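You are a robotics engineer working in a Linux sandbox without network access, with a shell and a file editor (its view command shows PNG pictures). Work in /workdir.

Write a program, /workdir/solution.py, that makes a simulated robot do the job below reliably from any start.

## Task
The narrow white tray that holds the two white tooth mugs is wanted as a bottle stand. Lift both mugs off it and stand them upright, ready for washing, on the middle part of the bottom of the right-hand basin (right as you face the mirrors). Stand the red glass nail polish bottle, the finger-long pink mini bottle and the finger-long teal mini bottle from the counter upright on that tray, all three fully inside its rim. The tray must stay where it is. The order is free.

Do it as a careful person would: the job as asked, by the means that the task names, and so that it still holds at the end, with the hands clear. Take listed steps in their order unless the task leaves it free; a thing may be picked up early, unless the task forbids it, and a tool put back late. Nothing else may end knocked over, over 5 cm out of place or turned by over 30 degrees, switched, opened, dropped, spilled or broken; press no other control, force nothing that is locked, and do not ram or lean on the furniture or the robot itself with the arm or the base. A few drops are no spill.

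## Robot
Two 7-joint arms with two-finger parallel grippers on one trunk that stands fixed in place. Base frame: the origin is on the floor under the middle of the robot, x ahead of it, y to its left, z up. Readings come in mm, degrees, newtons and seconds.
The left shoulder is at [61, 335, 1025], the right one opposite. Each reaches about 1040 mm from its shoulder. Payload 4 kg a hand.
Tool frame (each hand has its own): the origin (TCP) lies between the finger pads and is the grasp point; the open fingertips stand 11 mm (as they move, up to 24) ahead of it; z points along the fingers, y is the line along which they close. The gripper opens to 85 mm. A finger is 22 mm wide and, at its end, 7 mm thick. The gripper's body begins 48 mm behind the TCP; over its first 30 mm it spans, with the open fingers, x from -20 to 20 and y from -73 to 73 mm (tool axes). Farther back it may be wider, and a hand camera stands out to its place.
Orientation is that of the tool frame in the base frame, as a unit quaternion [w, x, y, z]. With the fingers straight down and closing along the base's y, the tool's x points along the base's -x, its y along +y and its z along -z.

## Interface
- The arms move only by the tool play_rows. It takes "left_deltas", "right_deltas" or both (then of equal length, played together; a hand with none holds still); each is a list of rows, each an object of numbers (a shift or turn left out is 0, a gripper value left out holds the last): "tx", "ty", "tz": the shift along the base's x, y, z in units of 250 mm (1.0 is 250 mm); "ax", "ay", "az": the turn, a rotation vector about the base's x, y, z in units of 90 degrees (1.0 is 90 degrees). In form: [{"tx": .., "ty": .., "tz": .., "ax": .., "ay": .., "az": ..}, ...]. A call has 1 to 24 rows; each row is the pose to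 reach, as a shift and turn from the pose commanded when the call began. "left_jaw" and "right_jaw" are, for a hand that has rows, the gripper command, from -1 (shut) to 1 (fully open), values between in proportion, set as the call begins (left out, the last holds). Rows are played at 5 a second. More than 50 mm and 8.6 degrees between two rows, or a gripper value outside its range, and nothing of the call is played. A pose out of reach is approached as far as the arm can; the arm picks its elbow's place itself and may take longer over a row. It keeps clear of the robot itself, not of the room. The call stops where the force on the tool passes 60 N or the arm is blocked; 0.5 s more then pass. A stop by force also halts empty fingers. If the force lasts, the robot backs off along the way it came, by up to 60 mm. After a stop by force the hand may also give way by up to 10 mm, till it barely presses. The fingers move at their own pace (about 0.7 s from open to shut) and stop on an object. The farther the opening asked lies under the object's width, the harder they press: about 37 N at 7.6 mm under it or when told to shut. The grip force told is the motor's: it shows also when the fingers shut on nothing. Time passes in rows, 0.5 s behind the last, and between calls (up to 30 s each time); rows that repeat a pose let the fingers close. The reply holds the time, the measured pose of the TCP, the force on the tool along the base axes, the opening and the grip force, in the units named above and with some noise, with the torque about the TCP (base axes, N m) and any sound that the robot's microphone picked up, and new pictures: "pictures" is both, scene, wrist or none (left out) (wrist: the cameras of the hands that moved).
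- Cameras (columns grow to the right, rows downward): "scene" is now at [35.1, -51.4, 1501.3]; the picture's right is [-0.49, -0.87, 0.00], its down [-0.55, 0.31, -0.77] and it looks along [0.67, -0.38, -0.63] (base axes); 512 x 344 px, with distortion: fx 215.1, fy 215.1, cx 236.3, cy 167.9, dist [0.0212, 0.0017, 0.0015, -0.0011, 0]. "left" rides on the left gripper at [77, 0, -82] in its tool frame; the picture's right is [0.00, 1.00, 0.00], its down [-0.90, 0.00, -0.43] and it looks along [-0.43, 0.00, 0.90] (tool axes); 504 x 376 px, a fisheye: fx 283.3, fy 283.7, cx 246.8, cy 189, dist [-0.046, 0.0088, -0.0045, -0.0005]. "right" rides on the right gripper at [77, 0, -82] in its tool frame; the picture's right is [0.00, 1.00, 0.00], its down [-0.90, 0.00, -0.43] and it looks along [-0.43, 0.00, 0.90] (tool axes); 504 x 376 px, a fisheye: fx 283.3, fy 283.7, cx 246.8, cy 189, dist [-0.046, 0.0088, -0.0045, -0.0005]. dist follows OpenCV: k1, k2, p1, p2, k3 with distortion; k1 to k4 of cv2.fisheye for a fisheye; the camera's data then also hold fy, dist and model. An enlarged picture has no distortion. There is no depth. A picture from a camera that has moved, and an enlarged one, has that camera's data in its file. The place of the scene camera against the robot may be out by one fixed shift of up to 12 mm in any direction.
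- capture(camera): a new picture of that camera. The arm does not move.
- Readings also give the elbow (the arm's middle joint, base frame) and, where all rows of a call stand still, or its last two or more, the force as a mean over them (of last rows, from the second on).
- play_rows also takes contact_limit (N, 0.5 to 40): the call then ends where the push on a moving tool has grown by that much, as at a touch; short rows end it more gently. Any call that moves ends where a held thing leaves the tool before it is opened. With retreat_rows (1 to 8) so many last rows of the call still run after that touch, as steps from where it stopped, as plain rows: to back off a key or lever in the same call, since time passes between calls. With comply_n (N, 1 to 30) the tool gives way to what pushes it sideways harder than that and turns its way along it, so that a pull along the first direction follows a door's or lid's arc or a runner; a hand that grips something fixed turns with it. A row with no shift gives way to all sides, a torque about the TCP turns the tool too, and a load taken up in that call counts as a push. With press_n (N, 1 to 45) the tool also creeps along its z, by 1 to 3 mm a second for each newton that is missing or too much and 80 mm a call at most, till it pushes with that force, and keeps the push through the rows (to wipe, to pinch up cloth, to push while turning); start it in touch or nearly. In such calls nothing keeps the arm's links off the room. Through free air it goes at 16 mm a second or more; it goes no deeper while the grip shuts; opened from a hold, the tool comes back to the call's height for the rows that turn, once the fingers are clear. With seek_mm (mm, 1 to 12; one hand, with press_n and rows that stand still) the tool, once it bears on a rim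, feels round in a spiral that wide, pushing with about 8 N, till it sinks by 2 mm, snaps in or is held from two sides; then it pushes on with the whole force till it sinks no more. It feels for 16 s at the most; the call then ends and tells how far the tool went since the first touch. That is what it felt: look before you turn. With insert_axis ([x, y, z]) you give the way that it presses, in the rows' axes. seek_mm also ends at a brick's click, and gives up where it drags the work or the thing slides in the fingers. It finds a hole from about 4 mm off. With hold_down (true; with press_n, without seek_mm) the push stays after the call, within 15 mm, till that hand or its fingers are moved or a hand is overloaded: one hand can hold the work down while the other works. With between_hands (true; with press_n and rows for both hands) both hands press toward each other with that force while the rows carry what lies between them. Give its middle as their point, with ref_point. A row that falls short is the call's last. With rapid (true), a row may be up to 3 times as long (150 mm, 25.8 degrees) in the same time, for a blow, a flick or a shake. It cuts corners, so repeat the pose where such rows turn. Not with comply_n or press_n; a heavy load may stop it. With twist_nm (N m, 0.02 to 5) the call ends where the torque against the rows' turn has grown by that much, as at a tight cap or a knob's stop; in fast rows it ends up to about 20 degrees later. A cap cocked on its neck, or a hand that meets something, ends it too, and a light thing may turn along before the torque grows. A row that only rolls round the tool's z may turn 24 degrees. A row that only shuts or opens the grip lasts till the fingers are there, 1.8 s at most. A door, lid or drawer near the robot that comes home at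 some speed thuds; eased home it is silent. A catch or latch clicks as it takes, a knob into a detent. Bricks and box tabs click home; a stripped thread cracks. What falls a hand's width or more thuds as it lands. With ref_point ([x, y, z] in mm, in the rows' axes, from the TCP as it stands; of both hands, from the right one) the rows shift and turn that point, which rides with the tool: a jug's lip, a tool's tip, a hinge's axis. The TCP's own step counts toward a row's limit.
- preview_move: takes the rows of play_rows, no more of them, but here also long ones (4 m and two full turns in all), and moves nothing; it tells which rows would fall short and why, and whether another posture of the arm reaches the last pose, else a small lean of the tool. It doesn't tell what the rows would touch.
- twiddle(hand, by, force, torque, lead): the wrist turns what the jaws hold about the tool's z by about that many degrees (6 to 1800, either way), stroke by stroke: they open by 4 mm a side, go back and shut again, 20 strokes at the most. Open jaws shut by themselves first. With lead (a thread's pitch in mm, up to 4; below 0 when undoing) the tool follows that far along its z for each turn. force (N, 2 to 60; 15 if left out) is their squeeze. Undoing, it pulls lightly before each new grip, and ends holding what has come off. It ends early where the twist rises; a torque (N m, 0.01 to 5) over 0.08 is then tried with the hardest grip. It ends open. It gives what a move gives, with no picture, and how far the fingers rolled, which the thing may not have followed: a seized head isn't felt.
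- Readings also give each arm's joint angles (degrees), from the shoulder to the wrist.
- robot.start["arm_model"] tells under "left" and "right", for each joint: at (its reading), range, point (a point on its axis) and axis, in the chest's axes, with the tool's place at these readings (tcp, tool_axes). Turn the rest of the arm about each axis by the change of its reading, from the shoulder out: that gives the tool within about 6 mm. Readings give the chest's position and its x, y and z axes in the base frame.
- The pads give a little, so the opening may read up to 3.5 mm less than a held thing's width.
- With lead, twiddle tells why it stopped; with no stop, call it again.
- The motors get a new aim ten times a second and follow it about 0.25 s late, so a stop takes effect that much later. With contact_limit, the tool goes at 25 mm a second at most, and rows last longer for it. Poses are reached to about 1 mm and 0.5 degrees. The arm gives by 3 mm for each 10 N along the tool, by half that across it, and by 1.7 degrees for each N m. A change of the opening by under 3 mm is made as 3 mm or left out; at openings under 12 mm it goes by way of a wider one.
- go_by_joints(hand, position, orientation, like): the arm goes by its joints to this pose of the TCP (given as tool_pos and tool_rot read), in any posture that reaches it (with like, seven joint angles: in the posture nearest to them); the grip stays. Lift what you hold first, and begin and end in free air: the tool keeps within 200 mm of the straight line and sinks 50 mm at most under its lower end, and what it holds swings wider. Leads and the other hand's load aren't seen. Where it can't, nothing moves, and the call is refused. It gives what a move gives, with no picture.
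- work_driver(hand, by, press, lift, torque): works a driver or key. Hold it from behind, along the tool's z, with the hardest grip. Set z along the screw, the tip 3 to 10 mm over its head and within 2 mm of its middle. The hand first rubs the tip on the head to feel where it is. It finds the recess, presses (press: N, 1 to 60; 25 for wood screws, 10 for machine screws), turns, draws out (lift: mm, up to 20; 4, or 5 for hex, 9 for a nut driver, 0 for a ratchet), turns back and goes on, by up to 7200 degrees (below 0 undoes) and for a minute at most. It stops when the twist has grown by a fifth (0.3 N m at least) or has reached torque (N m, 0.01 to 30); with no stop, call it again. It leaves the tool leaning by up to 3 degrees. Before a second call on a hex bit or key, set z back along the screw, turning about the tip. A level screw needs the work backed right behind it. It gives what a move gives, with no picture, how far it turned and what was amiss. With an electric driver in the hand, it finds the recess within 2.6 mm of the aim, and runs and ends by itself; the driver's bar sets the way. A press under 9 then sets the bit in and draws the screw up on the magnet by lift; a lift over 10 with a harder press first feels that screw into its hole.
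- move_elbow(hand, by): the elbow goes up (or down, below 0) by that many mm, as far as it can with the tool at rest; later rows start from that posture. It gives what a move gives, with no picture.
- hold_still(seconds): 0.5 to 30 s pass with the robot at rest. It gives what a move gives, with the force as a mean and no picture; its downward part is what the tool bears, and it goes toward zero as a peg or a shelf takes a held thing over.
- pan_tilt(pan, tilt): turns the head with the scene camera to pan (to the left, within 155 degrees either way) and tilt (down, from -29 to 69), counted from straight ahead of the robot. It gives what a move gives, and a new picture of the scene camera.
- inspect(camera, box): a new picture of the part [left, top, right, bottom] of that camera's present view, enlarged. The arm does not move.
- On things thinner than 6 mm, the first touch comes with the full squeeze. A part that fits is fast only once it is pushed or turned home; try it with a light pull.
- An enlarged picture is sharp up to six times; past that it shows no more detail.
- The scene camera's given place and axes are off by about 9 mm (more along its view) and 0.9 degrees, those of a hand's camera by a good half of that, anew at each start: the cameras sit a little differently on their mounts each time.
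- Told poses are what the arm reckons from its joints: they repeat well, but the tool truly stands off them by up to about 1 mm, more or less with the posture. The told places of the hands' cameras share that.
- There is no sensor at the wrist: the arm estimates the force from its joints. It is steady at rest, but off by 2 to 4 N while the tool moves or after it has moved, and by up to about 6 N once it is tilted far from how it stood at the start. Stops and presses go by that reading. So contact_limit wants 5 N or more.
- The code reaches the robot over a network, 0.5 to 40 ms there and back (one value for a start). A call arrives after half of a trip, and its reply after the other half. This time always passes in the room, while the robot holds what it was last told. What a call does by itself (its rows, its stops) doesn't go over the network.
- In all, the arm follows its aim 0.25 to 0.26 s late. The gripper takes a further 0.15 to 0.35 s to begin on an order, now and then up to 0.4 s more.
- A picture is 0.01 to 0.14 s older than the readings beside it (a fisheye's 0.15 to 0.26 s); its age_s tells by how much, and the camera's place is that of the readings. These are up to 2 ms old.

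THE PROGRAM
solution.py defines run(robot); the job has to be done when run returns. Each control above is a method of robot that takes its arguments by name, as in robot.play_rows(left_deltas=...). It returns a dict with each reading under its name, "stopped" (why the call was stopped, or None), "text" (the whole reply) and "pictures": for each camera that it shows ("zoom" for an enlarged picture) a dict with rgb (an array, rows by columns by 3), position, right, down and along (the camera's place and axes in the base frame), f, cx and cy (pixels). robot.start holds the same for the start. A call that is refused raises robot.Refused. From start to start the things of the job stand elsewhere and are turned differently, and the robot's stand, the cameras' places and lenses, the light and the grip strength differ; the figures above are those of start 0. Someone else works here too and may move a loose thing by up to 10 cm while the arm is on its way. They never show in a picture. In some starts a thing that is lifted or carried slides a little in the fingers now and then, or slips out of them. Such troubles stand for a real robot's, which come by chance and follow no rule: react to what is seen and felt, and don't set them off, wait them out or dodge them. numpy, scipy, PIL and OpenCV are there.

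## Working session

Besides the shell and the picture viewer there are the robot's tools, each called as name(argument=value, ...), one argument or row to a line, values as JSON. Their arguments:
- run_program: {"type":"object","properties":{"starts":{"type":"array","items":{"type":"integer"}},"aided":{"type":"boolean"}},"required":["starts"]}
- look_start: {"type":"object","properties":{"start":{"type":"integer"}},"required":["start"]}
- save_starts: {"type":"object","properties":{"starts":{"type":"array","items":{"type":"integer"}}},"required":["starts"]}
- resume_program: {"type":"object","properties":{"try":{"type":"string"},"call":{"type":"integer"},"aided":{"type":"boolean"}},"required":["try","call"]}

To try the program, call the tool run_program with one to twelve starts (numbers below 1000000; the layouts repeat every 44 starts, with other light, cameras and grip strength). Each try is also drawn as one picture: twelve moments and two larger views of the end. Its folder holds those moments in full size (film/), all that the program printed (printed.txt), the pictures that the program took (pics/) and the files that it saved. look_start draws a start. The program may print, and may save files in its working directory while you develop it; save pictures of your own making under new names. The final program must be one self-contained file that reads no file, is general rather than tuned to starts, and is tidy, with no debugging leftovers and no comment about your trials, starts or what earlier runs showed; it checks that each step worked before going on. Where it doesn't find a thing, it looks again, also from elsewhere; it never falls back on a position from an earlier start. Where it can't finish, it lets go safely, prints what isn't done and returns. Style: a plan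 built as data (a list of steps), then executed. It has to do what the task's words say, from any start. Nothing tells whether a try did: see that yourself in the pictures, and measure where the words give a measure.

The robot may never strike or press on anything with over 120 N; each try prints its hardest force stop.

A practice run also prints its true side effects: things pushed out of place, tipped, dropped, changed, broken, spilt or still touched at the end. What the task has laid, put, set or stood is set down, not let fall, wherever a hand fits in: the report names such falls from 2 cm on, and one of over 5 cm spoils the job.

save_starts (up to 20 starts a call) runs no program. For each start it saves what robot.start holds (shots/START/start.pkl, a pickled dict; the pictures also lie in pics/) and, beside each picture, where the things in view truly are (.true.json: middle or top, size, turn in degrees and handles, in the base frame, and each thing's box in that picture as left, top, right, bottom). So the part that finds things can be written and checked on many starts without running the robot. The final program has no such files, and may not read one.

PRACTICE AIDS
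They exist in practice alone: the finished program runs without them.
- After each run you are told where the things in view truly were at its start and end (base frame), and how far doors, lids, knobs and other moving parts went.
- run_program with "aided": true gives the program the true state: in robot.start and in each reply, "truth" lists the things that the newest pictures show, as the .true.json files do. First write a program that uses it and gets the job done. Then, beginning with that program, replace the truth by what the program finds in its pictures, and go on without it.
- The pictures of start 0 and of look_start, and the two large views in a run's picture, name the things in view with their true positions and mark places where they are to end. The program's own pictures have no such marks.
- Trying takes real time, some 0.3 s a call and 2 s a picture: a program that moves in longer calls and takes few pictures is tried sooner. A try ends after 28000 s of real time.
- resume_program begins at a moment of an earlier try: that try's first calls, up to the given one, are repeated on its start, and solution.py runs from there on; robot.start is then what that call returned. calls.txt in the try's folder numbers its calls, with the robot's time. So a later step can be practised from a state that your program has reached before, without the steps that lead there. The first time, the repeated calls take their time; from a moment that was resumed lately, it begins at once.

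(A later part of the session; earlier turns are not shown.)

```bash
cd /workdir && wc -l src/*.py && cat src/a_head.py src/b_model.py src/c_view.py
```

```text
    96 src/a_head.py
    68 src/b_model.py
   201 src/c_view.py
   235 src/d_find.py
   205 src/e_space.py
   191 src/f_joints.py
   245 src/g_visit.py
   162 src/h_plan.py
   258 src/i_hand.py
   186 src/j_watch.py
   376 src/k_job.py
  2223 total
"""Move two tooth mugs from their tray into the basin and stand three small bottles on the tray.

Lengths are in mm and angles in degrees. Once the right-hand basin has been found, all work is done
in its frame: the origin lies on the floor under the middle of its bottom, u points to the wall,
v to the left and z up.
"""
import copy
import functools
import heapq
import itertools
from dataclasses import dataclass, field, replace

import cv2
import numpy as np
from scipy.ndimage import map_coordinates
from scipy.spatial import cKDTree
from scipy.spatial.transform import Rotation

UP = np.array([0.0, 0.0, 1.0])


# ---------------------------------------------------------------- geometry

def unit(vectors):
    vectors = np.asarray(vectors, float)
    return vectors / np.maximum(np.linalg.norm(vectors, axis=-1, keepdims=True), 1e-9)


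def about_z(degrees):
    a = np.radians(np.asarray(degrees, float))
    c, s, o = np.cos(a), np.sin(a), np.zeros_like(a)
    return np.stack([c, -s, o, s, c, o, o, o, o + 1], -1).reshape(a.shape + (3, 3))


def about_y(degrees):
    a = np.radians(np.asarray(degrees, float))
    c, s, o = np.cos(a), np.sin(a), np.zeros_like(a)
    return np.stack([c, o, s, o, o + 1, o, -s, o, c], -1).reshape(a.shape + (3, 3))


def from_vector(degrees):
    return Rotation.from_rotvec(degrees, degrees=True).as_matrix()


def to_vector(matrix):
    return Rotation.from_matrix(matrix).as_rotvec(degrees=True)


def wrap(degrees, period=360.0):
    return (degrees + period / 2) % period - period / 2


def ramp(values, zero, one):
    return np.clip((values - zero) / (one - zero), 0, 1).astype(np.float32)


def grid(*axes):
    return np.stack(np.meshgrid(*axes, indexing="ij"), -1).reshape(-1, len(axes)).astype(float)


@dataclass
class Pose:
    """A place and an orientation; the columns of turn are the frame's axes."""
    place: np.ndarray
    turn: np.ndarray

    def __matmul__(self, other):
        return Pose(self.place + self.turn @ other.place, self.turn @ other.turn)

    def inverse(self):
        return Pose(-self.turn.T @ self.place, self.turn.T)

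    def apply(self, points):
        return np.asarray(points, float) @ self.turn.T + self.place

    def shifted(self, by):
        return Pose(self.place + by, self.turn)

    def toward(self, other, part):
        swing = to_vector(other.turn @ self.turn.T)
        return Pose(self.place + (other.place - self.place) * part, from_vector(swing * part) @ self.turn)

    def gap(self, other):
        """Distance and angle to another pose."""
        return np.linalg.norm(other.place - self.place), np.linalg.norm(to_vector(other.turn @ self.turn.T))


def flat_pose(u, v, yaw=0.0, z=0.0):
    return Pose(np.array([u, v, z], float), about_z(yaw))


def tool_turn(heading, tilt, roll=0.0):
    """Fingers leaning by tilt from straight down toward heading; with no roll the camera is underneath."""
    return about_z(heading) @ about_y(-tilt) @ np.diag([-1.0, 1.0, -1.0]) @ about_z(roll)


# ---------------------------------------------------------------- the furniture, in the basin's frame

COUNTER_Z, BOTTOM_Z, LEDGE_Z, TRAY_FLOOR_Z, TRAY_RIM_Z = 813.0, 827.0, 925.0, 929.0, 937.0
COUNTER_FRONT_U, WALL_U = -97.0, 288.0
BASIN_FRONT_U, BASIN_BACK_U, BASIN_HALF_V, LEDGE_FRONT_U = -112.0, 278.0, 290.0, 135.0
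OTHER_BASIN_V = 690.0
PLUG, PLUG_RADIUS = np.array([38.0, 0.0, 828.0]), 31.0
TAP = np.array([195.0, -5.0, LEDGE_Z])
MIRROR_U, MIRROR_RADIUS, MIRROR_ROUND_Z, MIRROR_VS = 175.0, 216.0, 1416.0, (-65.0, 525.0)
TRAY_HALF_LENGTH, TRAY_HALF_WIDTH, TRAY_CORNER, TRAY_WALL = 75.0, 39.0, 30.0, 3.0


# ---------------------------------------------------------------- the things

@dataclass(frozen=True)
class Shape:
    """A thing that is round about its axis; heights count from its foot."""
    height: float
    solids: tuple          # (low, high, radius): cylinders that enclose it
    flanks: tuple          # (low, high, radius there, radius there): straight sides
    rings: tuple           # (height, radius, the way it faces, weight): circular edges
    sections: tuple        # (height, radius): discs within it that hide what lies beyond
    bands: tuple           # (colour, low, high, radius, upward slope, weight), the telling colour first
    colour_weight: float
    grip_height: float
    grip_width: float
    play: float            # how much wider than that the fingers stand when they come or go
    bore: float = -np.inf  # the radius of its hollow

    @property
    def radius(self):
        return self.solids[0][2]

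    @property
    def lying_height(self):
        return min(self.radius, 28.3) if self.flanks[0][0] < 20 else 14.0


def mini_bottle(colour, label):
    return Shape(92.0, ((0, 74, 15.3), (74, 92, 12.0)), ((3, 63, 15.0, 15.0), (78, 91, 12.0, 11.7)),
                 ((1, 14.6, "down", 1), (17, 15.2, "out", 1), (56, 15.2, "out", 1), (76, 12.0, "out", 0.6),
                  (91.7, 11.3, "up", 1.5)),
                 ((1, 14.5), (64, 14.5), (91, 11.3)),
                 ((colour, 3, 14, 15, 0, 2), (colour, 58, 64, 15, 0, 1), (colour, 66, 69, 13.5, 0.15, 1),
                  (label, 22, 52, 15, 0, 1), ("pale", 79, 89, 12, 0, 1)),
                 1.0, 55.0, 30.0, 15.0)


MUG = Shape(75.0, ((0, 75, 30.0),), ((12, 73, 26.9, 29.7),),
            ((74.3, 29.7, "up", 1), (74.6, 27.2, "up", 1), (1, 25.8, "down", 0.4), (5, 24.2, "inside", 0.7)),
            ((1, 25.5), (74.5, 29.5)),
            (("pale", 25, 65, 28, 0, 1),), 0.3, 52.0, 58.0, 18.0, 27.0)
POLISH = Shape(70.0, ((0, 36, 18.0), (36, 70, 7.5)), ((41, 68, 7.3, 6.1),),
               ((69.3, 5.6, "up", 1), (36.5, 7.4, "out", 1)),
               ((69, 5.6),),
               (("red", 8, 24, 14, 0, 0.8), ("red", 30, 34, 11, 1, 1.2), ("dark", 42, 66, 6.5, 0, 1.5)),
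               1.0, 65.0, 14.0, 18.0)
SHAPES = {
    "first mug": MUG,
    "second mug": MUG,
    "nail polish": POLISH,
    "pink mini bottle": mini_bottle("pink", "pale"),
    "teal mini bottle": mini_bottle("teal", "dark"),
}
MUGS = [name for name, shape in SHAPES.items() if shape is MUG]
BOTTLES = [name for name in SHAPES if name not in MUGS]


# ---------------------------------------------------------------- pictures

class View:
    """A picture with its camera's pose (axes: right, down, along) in some frame."""

    def __init__(self, picture, pose, faintest=0.004):
        self.picture, self.pose, self.faintest = picture, pose, faintest
        self.rgb = np.asarray(picture["rgb"], np.float32)
        self.focal = np.array([picture["f"], picture.get("fy", picture["f"])], np.float32)
        self.centre = np.array([picture["cx"], picture["cy"]], np.float32)
        self.size = np.array(self.rgb.shape[1::-1])
        self.free = np.full(self.rgb.shape[:2], 1e4, np.float32)      # how far each pixel sees before something known
        self.colours, self.spread_edges = {}, {}

    @staticmethod
    def told_pose(picture):
        left, _, right = np.linalg.svd(np.array([picture[k] for k in ("right", "down", "along")], float).T)
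        return Pose(np.array(picture["position"], float), left @ right)

    def lens(self, local):
        """Pixels of points given in the camera's own axes."""
        x, y, z = local[..., 0], local[..., 1], local[..., 2]
        k = [float(c) for c in self.picture.get("dist", ())]
        if self.picture.get("model") == "fisheye":
            radius = np.hypot(x, y) + 1e-6
            angle = np.minimum(np.arctan2(radius, z), 1.3)
            square = angle * angle
            scale = angle * (1 + square * (k[0] + square * (k[1] + square * (k[2] + square * k[3])))) / radius
            a, b = x * scale, y * scale
        else:
            z = np.maximum(z, 1e-2)
            a, b = np.clip(x / z, -4, 4), np.clip(y / z, -4, 4)
            if k:
                square = np.minimum(a * a + b * b, 3.0)
                scale = 1 + square * (k[0] + square * (k[1] + square * k[4]))
                a, b = (a * scale + 2 * k[2] * a * b + k[3] * (square + 2 * a * a),
                        b * scale + k[2] * (square + 2 * b * b) + 2 * k[3] * a * b)
        return np.stack([a, b], -1) * self.focal + self.centre

    def local(self, points):
        return (np.asarray(points, np.float32) - self.pose.place.astype(np.float32)) @ self.pose.turn.astype(np.float32)

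    def project(self, points):
        return self.lens(self.local(points))

    def pixels_per_mm(self, point):
        return self.focal[0] / np.linalg.norm(point - self.pose.place)

    @staticmethod
    def sample(image, pixels, order=cv2.INTER_LINEAR):
        flat = pixels.reshape(-1, 2).astype(np.float32)
        count = len(flat)
        flat = np.concatenate([flat, np.zeros((-count % 1024, 2), np.float32)]).reshape(-1, 1024, 2)
        values = cv2.remap(image, flat, None, order)
        return values.reshape((-1,) + image.shape[2:])[:count].reshape(pixels.shape[:-1] + image.shape[2:])

    def hide(self, points, depth=None):
        """Note that the hull of these points covers what lies behind it."""
        local = self.local(points)
        local = local[local[:, 2] > 10]
        if len(local):
            cover = np.full_like(self.free, 1e4)
            hull = cv2.convexHull(np.round(self.lens(local)).astype(np.int32))
            cv2.fillConvexPoly(cover, hull, float(local[:, 2].mean() if depth is None else depth))
            self.free = np.minimum(self.free, cv2.erode(cover, np.ones((3, 3))))

    def sees(self, pixels, local):
        return ramp(self.sample(self.free, pixels, order=cv2.INTER_NEAREST) - local[..., 2], -2, 2)

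    def thin_edges(self):
        """The picture's edges as double-angle direction vectors; a clear edge has length 1."""
        smooth = cv2.GaussianBlur(np.sqrt(self.rgb + 4), (0, 0), 1.0)
        gx, gy = (cv2.Sobel(smooth, cv2.CV_32F, *order, scale=1 / 8) for order in ((1, 0), (0, 1)))
        xx, yy, xy = (gx * gx).mean(2), (gy * gy).mean(2), (gx * gy).mean(2)
        direction = np.dstack([xx - yy, 2 * xy])
        strength = np.sqrt(np.linalg.norm(direction, axis=2))
        angle = np.arctan2(direction[..., 1], direction[..., 0]) / 2
        step = np.dstack([np.cos(angle), np.sin(angle)])
        here = grid(np.arange(self.size[1]), np.arange(self.size[0]))[:, ::-1].reshape(step.shape)
        ridge = (strength >= self.sample(strength, here + step)) & (strength > self.sample(strength, here - step))
        noise = 3 * np.percentile(strength, 30) + self.faintest
        weight = ridge * strength ** 2 / (strength ** 2 + noise ** 2)
        return (unit(direction) * weight[..., None]).astype(np.float32)

    def edges(self, blur):
        """The same, spread over so many pixels."""
        blur = round(max(float(blur), 0.8), 1)
        if blur not in self.spread_edges:
            self.spread_edges[blur] = cv2.GaussianBlur(self.thin_edges, (0, 0), blur) * (2.3 * blur)
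        return self.spread_edges[blur]

    def match(self, points, tangents, shown, blur, local=False, foreshorten=False):
        """How well each outline (one per row of points) lies on the picture's edges, from 0 to about 1."""
        if not local:
            points, tangents = self.local(points), np.float32(tangents) @ np.float32(self.pose.turn)
        pixels = self.lens(points)
        along = self.lens(points + tangents) - pixels
        dx, dy = along[..., 0], along[..., 1]
        square = dx * dx + dy * dy + 1e-9
        found = self.sample(self.edges(blur), pixels)
        agree = (found[..., 0] * (dy * dy - dx * dx) - found[..., 1] * 2 * dx * dy) / square
        if foreshorten:
            shown = shown * np.minimum(1.3 * np.sqrt(square) * points[..., 2] / self.focal[0], 1)
        shown = np.broadcast_to(shown, agree.shape)
        seen = shown * self.sees(pixels, points)
        return (np.clip(agree, -0.3, 1.25) * seen).sum(-1) / (0.75 * seen.sum(-1) + 0.2 * shown.sum(-1) + 0.03 * agree.shape[-1])


def in_chunks(score, guesses, *args):
    return np.concatenate([score(guesses[i:i + 1500], *args) for i in range(0, len(guesses), 1500)])


def peaks(guesses, scores, apart, count):
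    """The best guesses that lie at least apart (a value per column) from each other."""
    scores, best = scores.copy(), []
    while len(best) < count and np.isfinite(scores.max()):
        best.append(guesses[scores.argmax()])
        scores[(np.abs(guesses - best[-1]) < apart).all(1)] = -np.inf
    return best


def polish_guess(score, guess, spread, blurs, samples=160):
    """Climb to the nearest peak of score(guesses, blur) while the edges get sharper."""
    random = np.random.default_rng(0)
    guess, cover = np.array(guess, float), np.diag(np.square(np.asarray(spread, float)))
    for blur in np.repeat(blurs, 3):
        tries = random.multivariate_normal(guess, cover, samples, method="eigh")
        tries[0] = guess
        elite = tries[np.argsort(-score(tries, blur))[:samples // 10]]
        cover = 0.2 * cover + (elite - guess).T @ (elite - guess) / len(elite)
        guess = elite.mean(0)
    return guess, float(score(guess[None], blurs[-1])[0])


# ---------------------------------------------------------------- outlines

def line(start, end, count):
    points = np.linspace(start, end, count)
    return points, np.tile(unit(points[-1] - points[0]), (count, 1))


def rounded_box(half_u, half_v, radius, z, step):
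    """Points and tangents round a level rectangle with round corners."""
    pieces = []
    for quarter in range(4):
        a, b = (half_u, half_v) if quarter % 2 == 0 else (half_v, half_u)
        angles = np.radians(np.arange(0.5, count := max(2, round(1.57 * radius / step))) * 90 / count)
        ring = np.stack([np.cos(angles), np.sin(angles), 0 * angles], 1)
        arc = (ring * radius + [a - radius, b - radius, z], np.cross(UP, ring))
        side = line([a, radius - b, z], [a, b - radius, z], max(2, round(2 * (b - radius) / step)))
        pieces += [(p @ about_z(90 * quarter).T, t @ about_z(90 * quarter).T) for p, t in (side, arc)]
    return joined(pieces)


def joined(pieces):
    return tuple(np.concatenate(part) for part in zip(*pieces))


def laid_out(points, guesses, shift=True):
    """Model points under each guess of (u, v, yaw)."""
    turned = points @ np.swapaxes(about_z(guesses[:, 2]), 1, 2)
    return turned + guesses[:, None, :3] * [1, 1, 0] if shift else turned


def finger_outline(width):
    """The edges of both open pads that the hand's own camera sees against the background."""
    pieces = []
    for side in (-1, 1):
        inner, outer = side * width / 2, side * (width / 2 + 6.6)
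        pieces += [line([-11, inner, -24], [-11, inner, 6], 16),
                   line([-7, inner, 11.4], [7, inner, 11.4], 12),
                   line([10.25, inner + side, 9.7], [10.25, outer - side, 9.7], 10),
                   line([11, outer, 0], [11, outer, 7], 6)]
    return joined(pieces)


def camera_error(view, width):
    """How a hand camera truly sits, against its told pose, from where its fingers show (view: tool frame)."""
    points, tangents = finger_outline(width)
    points, tangents = view.local(points), tangents @ view.pose.turn
    behind = points + np.cross(tangents, unit(points)) * 1.5
    ahead = 2 * points - behind
    usual = np.array([4.0, 4.0, 8.0, 1.0])
    grey = cv2.GaussianBlur(view.rgb.mean(2), (0, 0), 1.0)

    def score(errors, blur):
        turns = about_z(errors[:, 3])
        moved = [(p - errors[:, None, :3]) @ turns for p in (points, behind, ahead)]
        one, other = (view.sample(grey, view.lens(p)) for p in moved[1:])
        contrast = np.minimum(np.abs(one - other) / (one + other + 1), 0.4).mean(1)
        return (view.match(moved[0], tangents @ turns, 1.0, blur, local=True) + contrast
                - 0.002 * np.square(errors / usual).sum(1))

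    steps = np.arange(-12, 12.1, 1.0)
    guesses = grid(steps, steps, np.arange(-21, 21.1, 1.5), [0])
    guess = guesses[in_chunks(score, guesses, 2.0).argmax()]
    error = polish_guess(score, guess, [1, 1, 1.5, 0.6], (2.0, 1.4, 1.0, 1.0), 300)[0]
    return Pose(error[:3], about_z(error[3]))
```

```bash
cd /workdir && cat src/d_find.py src/j_watch.py
```

```text
# ---------------------------------------------------------------- finding the basin

def circle(centre, radius, count, first=(1, 0, 0), second=(0, 1, 0), span=(0, 360)):
    angles = np.radians(np.linspace(*span, count, endpoint=False) + (span[1] - span[0]) / count / 2)[:, None]
    return (centre + radius * (np.cos(angles) * first + np.sin(angles) * second),
            np.cos(angles) * second - np.sin(angles) * first)


def basin_outline(step, v=0.0):
    points, tangents = rounded_box((BASIN_BACK_U - BASIN_FRONT_U) / 2, BASIN_HALF_V, 40.0, LEDGE_Z - 3, step)
    return points + [(BASIN_BACK_U + BASIN_FRONT_U) / 2, v, 0], tangents


def vanity_outline(step):
    pieces = [line(*([COUNTER_FRONT_U, v, COUNTER_Z - 50] for v in (-800, 800)), round(800 / step))]
    for basin_v, mirror_v, apart in zip((0.0, OTHER_BASIN_V), MIRROR_VS, (step, 2 * step)):
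        pieces += [basin_outline(apart, basin_v), circle(PLUG + [0, basin_v, 0], PLUG_RADIUS, round(400 / apart)),
                   circle(np.array([MIRROR_U, mirror_v, MIRROR_ROUND_Z]), MIRROR_RADIUS - 3, round(1000 / apart),
                          (0, 1, 0), (0, 0, 1), (170, 370))]
    return joined(pieces)


def find_vanity(view):
    """The right-hand basin's frame in a wide picture (view: base frame), and how well it fits."""
    grey = cv2.GaussianBlur(view.rgb.mean(2), (0, 0), 1.5)
    dark = ramp(grey / np.median(grey), 0.7, 0.5)
    towel = np.c_[np.full(9, 200.0), grid([225, 260, 295], [1100, 1170, 1240])]

    def scorer(step):
        points, tangents = vanity_outline(step)

        def score(guesses, blur):
            placed, along = laid_out(points, guesses), laid_out(tangents, guesses, shift=False)
            cue = 0.12 * view.sample(dark, view.project(laid_out(towel, guesses))).mean(1)
            if guesses.shape[1] == 3:
                return view.match(placed, along, 1.0, blur) + cue
            placed = placed + guesses[:, None, 3:4] * UP
            turns = view.pose.turn @ from_vector(np.c_[guesses[:, 4:], np.zeros(len(guesses))])
            return (view.match((placed - view.pose.place) @ turns, along @ turns, 1.0, blur, local=True) + cue
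                    - 0.003 * np.square(guesses[:, 3:] / [12, 0.6, 0.6]).sum(1))
        return score

    guesses = grid(np.arange(0, 1000, 18), np.arange(-900, 901, 18), np.arange(-44, 45, 4))
    distance = np.hypot(guesses[:, 0], guesses[:, 1])
    guesses = guesses[(distance > 480) & (distance < 950)]
    guesses[:, 2] += np.degrees(np.arctan2(guesses[:, 1], guesses[:, 0]))
    fine = scorer(20)
    fits = [polish_guess(fine, np.r_[guess, 0, 0, 0], [10, 10, 2, 8, 0.4, 0.4], (3.0, 2.0, 1.4, 1.0))
            for guess in peaks(guesses, in_chunks(scorer(50), guesses, 3.5), [50, 50, 10], 8)]
    guess, quality = max(fits, key=lambda fit: fit[1])
    return flat_pose(*guess[:3]), quality


def refit_basin(view):
    """A correction of the basin's frame from a close picture (view: the frame believed so far), and how well it fits.

    It goes by the dark plug and by the rim, except for its rounded front, which shows no clear edge.
    """
    rim, gap = basin_outline(10), circle(PLUG, PLUG_RADIUS, 24, span=(100, 260))
    rim = [part[rim[0][:, 0] > BASIN_FRONT_U + 20] for part in rim]
    on_plug = np.concatenate([circle(PLUG, radius, count)[0] for radius, count in ((8, 6), (17, 12), (25, 18))])
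    round_plug = circle(PLUG, PLUG_RADIUS + 13, 36)[0]
    light = np.log(cv2.GaussianBlur(view.rgb.mean(2), (0, 0), 1.5) + 8)

    def score(guesses, blur):
        inner, outer = (view.sample(light, view.project(laid_out(points, guesses))) for points in (on_plug, round_plug))
        usual = np.median(outer, 1, keepdims=True)
        darkness = np.clip(usual - inner, 0, 0.35).mean(1) - np.abs(outer - usual).mean(1)
        return darkness + sum(view.match(laid_out(points, guesses), laid_out(tangents, guesses, shift=False), 1.0, blur)
                              for points, tangents in (rim, gap)) / 2

    steps = np.arange(-90, 91, 5)
    guesses = grid(steps, steps, np.arange(-6, 6.1, 1.2))
    start = guesses[in_chunks(score, guesses, 3.0).argmax()]
    guess, quality = polish_guess(score, start, [3, 3, 0.7], (3.0, 2.0, 1.5))
    return flat_pose(*guess), quality


# ---------------------------------------------------------------- finding the things

def colour_maps(view):
    """For each colour name, how much each pixel looks like it, with the white furniture as the reference."""
    if not view.colours:
        rgb = cv2.GaussianBlur(view.rgb, (0, 0), 1.0)
        some = rgb[::3, ::3].reshape(-1, 3)
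        light = some.mean(1)
        white = np.median(some[(light >= np.percentile(light, 65)) & (light <= np.percentile(light, 95))], 0)
        logs = np.log((rgb + 8) / (white + 8))
        red, blue, level = logs[..., 0] - logs[..., 1], logs[..., 2] - logs[..., 1], logs.mean(2)
        grey = ramp(np.hypot(red, blue), 0.24, 0.14)
        view.colours = {
            "teal": ramp(red, -0.14, -0.28) * ramp(np.abs(blue - 0.04) + 0.25 * red, 0.1, 0.02),
            "pink": ramp(red, 0.1, 0.2) * ramp(blue - 0.1 * red, -0.01, 0.03) * ramp(level + 0.5 * red, -0.8, -0.55)
                    * ramp(red, 0.95, 0.75),
            "red": ramp(red, 0.22, 0.38) * ramp(level, -0.35, -0.55) * ramp(blue - 0.15 * red, 0.08, 0.02),
            "dark": ramp(level, -0.6, -0.9),
            "towel": ramp(level - blue, -0.42, -0.58) * ramp(np.abs(red - 0.1), 0.24, 0.16) * ramp(blue, -0.02, 0.06),
            "pale": ramp(level, -0.85, -0.55) * grey,
        }
    return view.colours


class Facing:
    """A round thing at many guesses, each with axes toward the eye, to the side and along the thing."""

    def __init__(self, view, shape, feet, axes):
        self.view, self.shape, self.feet = view, shape, np.float32(feet)[:, None]
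        to_eye = view.pose.place - feet
        self.eye_height = np.float32((to_eye * axes).sum(1, keepdims=True))
        front = to_eye - axes * self.eye_height + 1e-4
        self.distance = np.float32(np.linalg.norm(front, axis=1, keepdims=True))
        self.axes = np.float32(np.stack([unit(front), np.cross(axes, unit(front)), axes], 1))

    def stack(self, *parts):
        return np.stack(np.broadcast_arrays(*parts, self.distance)[:3], -1).astype(np.float32)

    def off_axis(self, points, height):
        """How far from the axis the eye's ray to each point passes this height; endless if it ends before."""
        part = (self.eye_height - height) / (self.eye_height - points[..., 2] + 1e-4)
        off = np.hypot(self.distance + part * (points[..., 0] - self.distance), part * points[..., 1])
        return np.where((part > 0) & (part < 1) & (np.abs(points[..., 2] - height) > 3), off, np.inf)

    def uncovered(self, points):
        return np.all([self.off_axis(points, height) > radius for height, radius in self.shape.sections], 0)

    def outline(self):
        """Points and tangents of its edges, and how much each of them counts."""
        points, tangents, shown = [], [], []
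        for low, high, low_radius, high_radius in self.shape.flanks:
            count = round((high - low) / 3.5)
            heights, radii = np.linspace(low, high, count), np.linspace(low_radius, high_radius, count)
            flare = (high_radius - low_radius) / (high - low)
            front = np.clip((low_radius + flare * (self.eye_height - low)) / self.distance, -0.95, 0.95)
            for side in (np.sqrt(1 - front ** 2), -np.sqrt(1 - front ** 2)):
                points.append(self.stack(radii * front, radii * side, heights))
                tangents.append(self.stack(flare * front, flare * side, np.ones(count)))
                shown.append(self.uncovered(points[-1]))
        for height, radius, facing, weight in self.shape.rings:
            angles = np.linspace(-np.pi, np.pi, max(12, round(1.3 * radius)), endpoint=False)
            points.append(self.stack(radius * np.cos(angles), radius * np.sin(angles), height))
            tangents.append(self.stack(-np.sin(angles), np.cos(angles), 0))
            if facing == "inside":
                shown.append(weight * (self.off_axis(points[-1], self.shape.height) < self.shape.bore - 1))
            else:
                whole = {"up": self.eye_height > height, "down": self.eye_height < height, "out": False}[facing]
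                near_half = np.cos(angles) > radius / self.distance + 0.1
                shown.append(weight * ((near_half | whole) & self.uncovered(points[-1])))
        return self.feet + np.concatenate(points, 1) @ self.axes, np.concatenate(tangents, 1) @ self.axes, np.concatenate(shown, 1)

    def share_seen(self):
        points, _, shown = self.outline()
        local = self.view.local(points)
        return (shown * self.view.sees(self.view.lens(local), local)).sum(1) / shown.sum(1)

    def edge_match(self, blur):
        return self.view.match(*self.outline(), blur, foreshorten=True)

    def colour_match(self, trust):
        """How well its colour bands show, with none of the telling colour beside them.

        Bands that can't be seen along its axis count as much as trust.
        """
        view, maps, telling = self.view, colour_maps(self.view), self.shape.bands[0][0]
        sums = np.zeros((2, 2, len(self.feet))) + np.array([0.2 * trust, 0.2])[:, None]
        for colour, low, high, radius, slope, weight in self.shape.bands:
            heights, across = grid(np.linspace(low, high, 3), [-0.6, 0, 0.6]).T
            points = self.stack(radius * np.sqrt(1 - across ** 2), radius * across, heights)
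            local = view.local(self.feet + points @ self.axes)
            pixels = view.lens(local)
            facing = (self.distance - radius + slope * self.eye_height) / (np.abs(self.eye_height) + 1)
            exposed = self.uncovered(points) * ramp(facing, 0.12, 0.36)
            seen = view.sees(pixels, local) * exposed
            value = view.sample(maps[colour], pixels)
            if colour == telling != "pale":
                beside = self.stack(0, (self.shape.radius + 6) * np.sign(across + 0.1), heights)
                spilt = view.sample(maps[colour], view.project(self.feet + beside @ self.axes))
                value = value - 0.8 * spilt * self.uncovered(beside)
            sums[:1 + (colour == telling)] += weight * np.mean([value * seen, 0.7 * seen + 0.3 * exposed], 2)
        of_all, of_telling = sums[:, 0] / sums[:, 1]
        return np.minimum(of_all, 2 * of_telling)


def fit_thing(view, shape, placing, guesses, spread, trust):
    """The best pose of a thing, its edge match and its colour match; placing maps guesses to feet and axes."""
    def score(some, blur):
        facing = Facing(view, shape, *placing(some))
        return facing.edge_match(blur) + (1 - trust) * shape.colour_weight * facing.colour_match(trust)

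    spread = np.asarray(spread, float)
    colours = in_chunks(lambda some: Facing(view, shape, *placing(some)).colour_match(trust), guesses)
    guesses = guesses[colours >= min(0.3, np.sort(colours)[-min(500, len(colours))])]
    scale = view.pixels_per_mm(placing(guesses)[0].mean(0))
    wide = float(np.clip(0.7 * spread[0] * scale, 1.5, 5.0))
    starts = peaks(guesses, in_chunks(score, guesses, wide), 4 * spread, 1 + len(spread))
    fits = [polish_guess(score, start, spread, (wide, (wide + 1.2) / 2, 1.2), 100) for start in starts]
    feet, axes = placing(max(fits, key=lambda fit: fit[1])[0][None])
    facing = Facing(view, shape, feet, axes)
    return axis_pose(feet[0], axes[0]), float(facing.edge_match(1.2)[0]), float(facing.colour_match(trust)[0])


def axis_pose(foot, axis):
    """The frame of a round thing: z along its axis and, unless it stands upright, y level."""
    level = np.cross(UP, axis)
    level = unit(level) if np.linalg.norm(level) > 0.02 else unit(np.cross(axis, [1.0, 0, 0]))
    return Pose(np.array(foot, float), np.stack([np.cross(level, axis), level, axis], 1))


def hide_thing(view, shape, pose, depth=None):
    for low, high, radius in shape.solids:
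        view.hide(pose.apply(np.concatenate([circle(UP * height, radius + 1, 24)[0] for height in (low, high)])), depth)


def tray_outline():
    length, width, corner = TRAY_HALF_LENGTH, TRAY_HALF_WIDTH, TRAY_CORNER
    rings = [rounded_box(length - inset, width - inset, corner - inset, z, 6.0)
             for inset, z in ((0.3, TRAY_RIM_Z - 0.5), (TRAY_WALL, TRAY_RIM_Z - 0.3), (2.5, LEDGE_Z))]
    return (*joined(rings), np.concatenate([np.full(len(ring[0]), i == 2) for i, ring in enumerate(rings)]))


def fit_tray(view, guesses):
    """The tray's pose (x along its length) among guesses of (u, v, yaw), and how well it fits."""
    points, tangents, underside = tray_outline()

    def score(some, blur):
        placed, along = laid_out(points, some), laid_out(tangents, some, shift=False)
        facing = (np.cross(along, UP) * (view.pose.place - placed)).sum(2) > 0
        return view.match(placed, along, facing | ~underside, blur)

    wide = float(np.clip(2.2 * view.pixels_per_mm(np.r_[guesses[:, :2].mean(0), TRAY_RIM_Z]), 1.5, 5.0))
    fits = [polish_guess(score, start, [3, 3, 4], (wide, (wide + 1.2) / 2, 1.2), 120)
            for start in peaks(guesses, in_chunks(score, guesses, wide), [10, 10, 15], 5)]
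    guess, quality = max(fits, key=lambda fit: fit[1])
    return flat_pose(*guess, z=TRAY_FLOOR_Z), quality


# ---------------------------------------------------------------- looking for the things

@dataclass(frozen=True)
class Area:
    """A part of the furniture on which things may be."""
    low: tuple
    high: tuple

    def places(self, step):
        return grid(*(np.arange(a, b, step) for a, b in zip(self.low, self.high)))

    def holds(self, point):
        return bool(((point[:2] > np.subtract(self.low, 15)) & (point[:2] < np.add(self.high, 15))).all())

    def tiles(self):
        cuts = [np.linspace(a, b, 1 + int(np.ceil((b - a) / 230))) for a, b in zip(self.low, self.high)]
        spans = itertools.product(*(zip(cut, cut[1:]) for cut in cuts))
        return [Area(*zip(*span)) for span in spans]

    def corners(self, scene):
        z = support(scene, np.mean([self.low, self.high], 0)[None])[0]
        return grid(*([a - 40, b + 40] for a, b in zip(self.low, self.high)), [z, z + 95])


LEDGE = Area((150, -280), (270, 300))
BOTTOM = Area((-75, -200), (110, 200))
COUNTER = Area((-90, -640), (272, -296))


def support(scene, places):
    """The height of the surface at each (u, v)."""
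    u, v = places[:, 0], np.abs(places[:, 1])
    ledge = np.full(len(places), TRAY_FLOOR_Z)
    if scene.tray is not None:
        ledge[tray_margin(scene.tray, np.c_[places[:, :2], ledge]) < 0] = LEDGE_Z
    hollow = np.interp(v, *zip(*HOLLOW_PROFILES[-1][1]))
    return np.where(places[:, 1] < -BASIN_HALF_V, COUNTER_Z, np.where(u > LEDGE_FRONT_U - 10, ledge, hollow))


def box_round(pose, shape, margin):
    reach = shape.radius + margin
    return pose.apply(grid([-reach, reach], [-reach, reach], [-margin / 2, shape.height + margin / 2]))


def towel_mask(view):
    """The patches of dark cloth that show where the towel hangs."""
    cloth = cv2.morphologyEx(np.uint8(colour_maps(view)["towel"] > 0.5), cv2.MORPH_OPEN, np.ones((7, 7)))
    patches = np.float32(cv2.connectedComponents(cloth)[1])
    hits = view.sample(patches, view.project(towel_sheet()), cv2.INTER_NEAREST)
    return cv2.erode(np.uint8(np.isin(patches, hits[hits > 0])), np.ones((5, 5))) > 0


def with_hidden(view, things, depth=None):
    """The same view, knowing what these things and the towel cover."""
    view = copy.copy(view)
    view.free = np.where(towel_mask(view), 0, view.free)
    for name, pose in things.items():
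        hide_thing(view, SHAPES[name], pose, depth)
    return view


def without_fixtures(view):
    """The same view with the plug, the tap and the like blanked out, since their edges resemble a mug's."""
    view, ball = copy.copy(view), unit(grid(*[[-1, 0, 1]] * 3))
    view.hide(circle(PLUG + 4 * UP, PLUG_RADIUS + 6, 24)[0], depth=0)
    for start, end, radius in FURNITURE_RODS + ((TAP + 15 * UP, TAP + 130 * UP, 25),):
        view.hide(np.r_[start + radius * ball, end + radius * ball], depth=0)
    return view


@dataclass
class Find:
    """How a thing fits a picture best."""
    pose: Pose
    edges: float
    colours: float
    shape: Shape
    in_sight: float = 1.0                                  # how much of it would show where it was expected

    @property
    def middle(self):
        return self.pose.apply(UP * self.shape.height / 2)

    @property
    def score(self):
        """Over 1 where the thing seems to be there."""
        if self.shape is MUG:
            return min(self.edges / (0.36 if upright(self.pose) else 0.42), self.colours / 0.3 + 0.5)
        return min((self.edges + 0.5 * self.colours) / 0.62, self.colours / 0.3)

    @property
    def beyond_doubt(self):
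        return upright(self.pose) and self.score > 1.4

    @property
    def hidden(self):
        return self.in_sight < 0.4


def find_standing(view, scene, shape, places, step, trust=0.0):
    def placing(some):
        return np.c_[some, support(scene, some)], np.tile(UP, (len(some), 1))

    return Find(*fit_thing(view, shape, placing, places, [0.7 * step] * 2, trust), shape)


def find_lying(view, scene, shape, places, step, trust=0.0):
    def placing(some):
        axes = about_z(some[:, 2])[..., 0]
        middles = np.c_[some[:, :2], support(scene, some) + shape.lying_height]
        return middles - axes * shape.height / 2, axes

    turns = np.arange(0, 360, 15)
    guesses = np.c_[np.repeat(places, len(turns), 0), np.tile(turns, len(places))]
    return Find(*fit_thing(view, shape, placing, guesses, [0.7 * step, 0.7 * step, 7], trust), shape)


def is_vacant(scene, shape, places):
    """For each (u, v), whether a thing there would not be inside the furniture or another thing."""
    middles = np.float32(np.c_[places, support(scene, places) + shape.radius + 8])
    vacant = furniture_field()(middles) > 0.75 * shape.radius
    for name, pose in scene.things.items():
        apart = np.linalg.norm(places - pose.apply(UP * SHAPES[name].height / 2)[:2], axis=1)
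        vacant &= apart > 0.8 * (shape.radius + SHAPES[name].radius)
    return vacant


def find_in(view, scene, shape, area, lying):
    """The best fits of a thing anywhere in an area, leaving out what the known things take up in the picture."""
    view = with_hidden(without_fixtures(view) if shape is MUG else view, scene.things, depth=0)
    for finder, step in [(find_standing, 4.0)] + [(find_lying, 7.0)] * lying:
        places = area.places(step)
        if len(places := places[is_vacant(scene, shape, places)]):
            yield finder(view, scene, shape, places, step)


def share_past_towel(eye, shape, pose):
    """How much of a thing can be seen past where the towel usually hangs; nothing by a camera that may be in it."""
    cloth = towel_field()(np.float32(np.linspace(eye, thing_balls(shape, pose)[:, :3], 40)))
    return float((cloth.min(0) > 8).mean()) if cloth[0, 0] > 30 else 0.0


def blended(known, found, ray):
    """A newly found pose weighed against a known one; along a level line of sight a picture tells little."""
    axes = about_z(azimuth(ray))[:, :2]
    errors = (0.5 + 0.003 * np.linalg.norm(ray)) / np.array([max(-unit(ray)[2], 0.15), 1])
    off, spread = (found.place - known.place) @ axes, np.hypot(errors, 2.7)
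    if not upright(known) or np.linalg.norm(off / spread) > 3.5:
        return found
    return found.shifted(-axes @ (off * np.square(errors / spread)))


def find_near(view, scene, name, reach=24.0):
    """A thing close to where it is believed to be; a fit some way off has to be clearly the better one."""
    shape, pose, others, eye = SHAPES[name], scene.things[name], scene.moved(name), view.pose.place
    view = with_hidden(view, others.things)

    def within(limit):
        places = pose.apply(UP * shape.height / 2)[:2] + Area((-limit, -limit), (limit, limit)).places(2.5)
        return (find_standing if upright(pose) else find_lying)(view, others, shape, places, 2.5, trust=0.6)

    find = within(reach)
    if find.pose.gap(pose)[0] > 10 and (close := within(6.0)).edges > find.edges - 0.15:
        find = close
    share_seen = float(Facing(view, shape, pose.place[None], pose.turn[None, :, 2]).share_seen()[0])
    return replace(find, pose=blended(pose, find.pose, pose.apply(UP * shape.grip_height) - eye),
                   in_sight=min(share_seen, share_past_towel(eye, shape, pose)))


def find_tray(view, scene, guesses):
    return fit_tray(with_hidden(view, scene.things), guesses)


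def search_tray(views, scene):
    """The tray anywhere on the ledge, but under the things there if there are several; None if it doesn't show."""
    on_ledge = [pose.place for pose in scene.things.values() if LEDGE.holds(pose.place) and upright(pose)]
    yaws, fits = np.arange(-90, 90, 6), [(None, 0.25)]
    for tile, view in views:
        places = tile.places(4.0)
        if len(on_ledge) > 1:
            places = places[np.linalg.norm(places - np.mean(on_ledge, 0)[:2], axis=1) < 30]
        if len(places):
            fits.append(find_tray(view, scene, np.c_[np.repeat(places, len(yaws), 0), np.tile(yaws, len(places))]))
    return max(fits, key=lambda fit: fit[1])[0]
```

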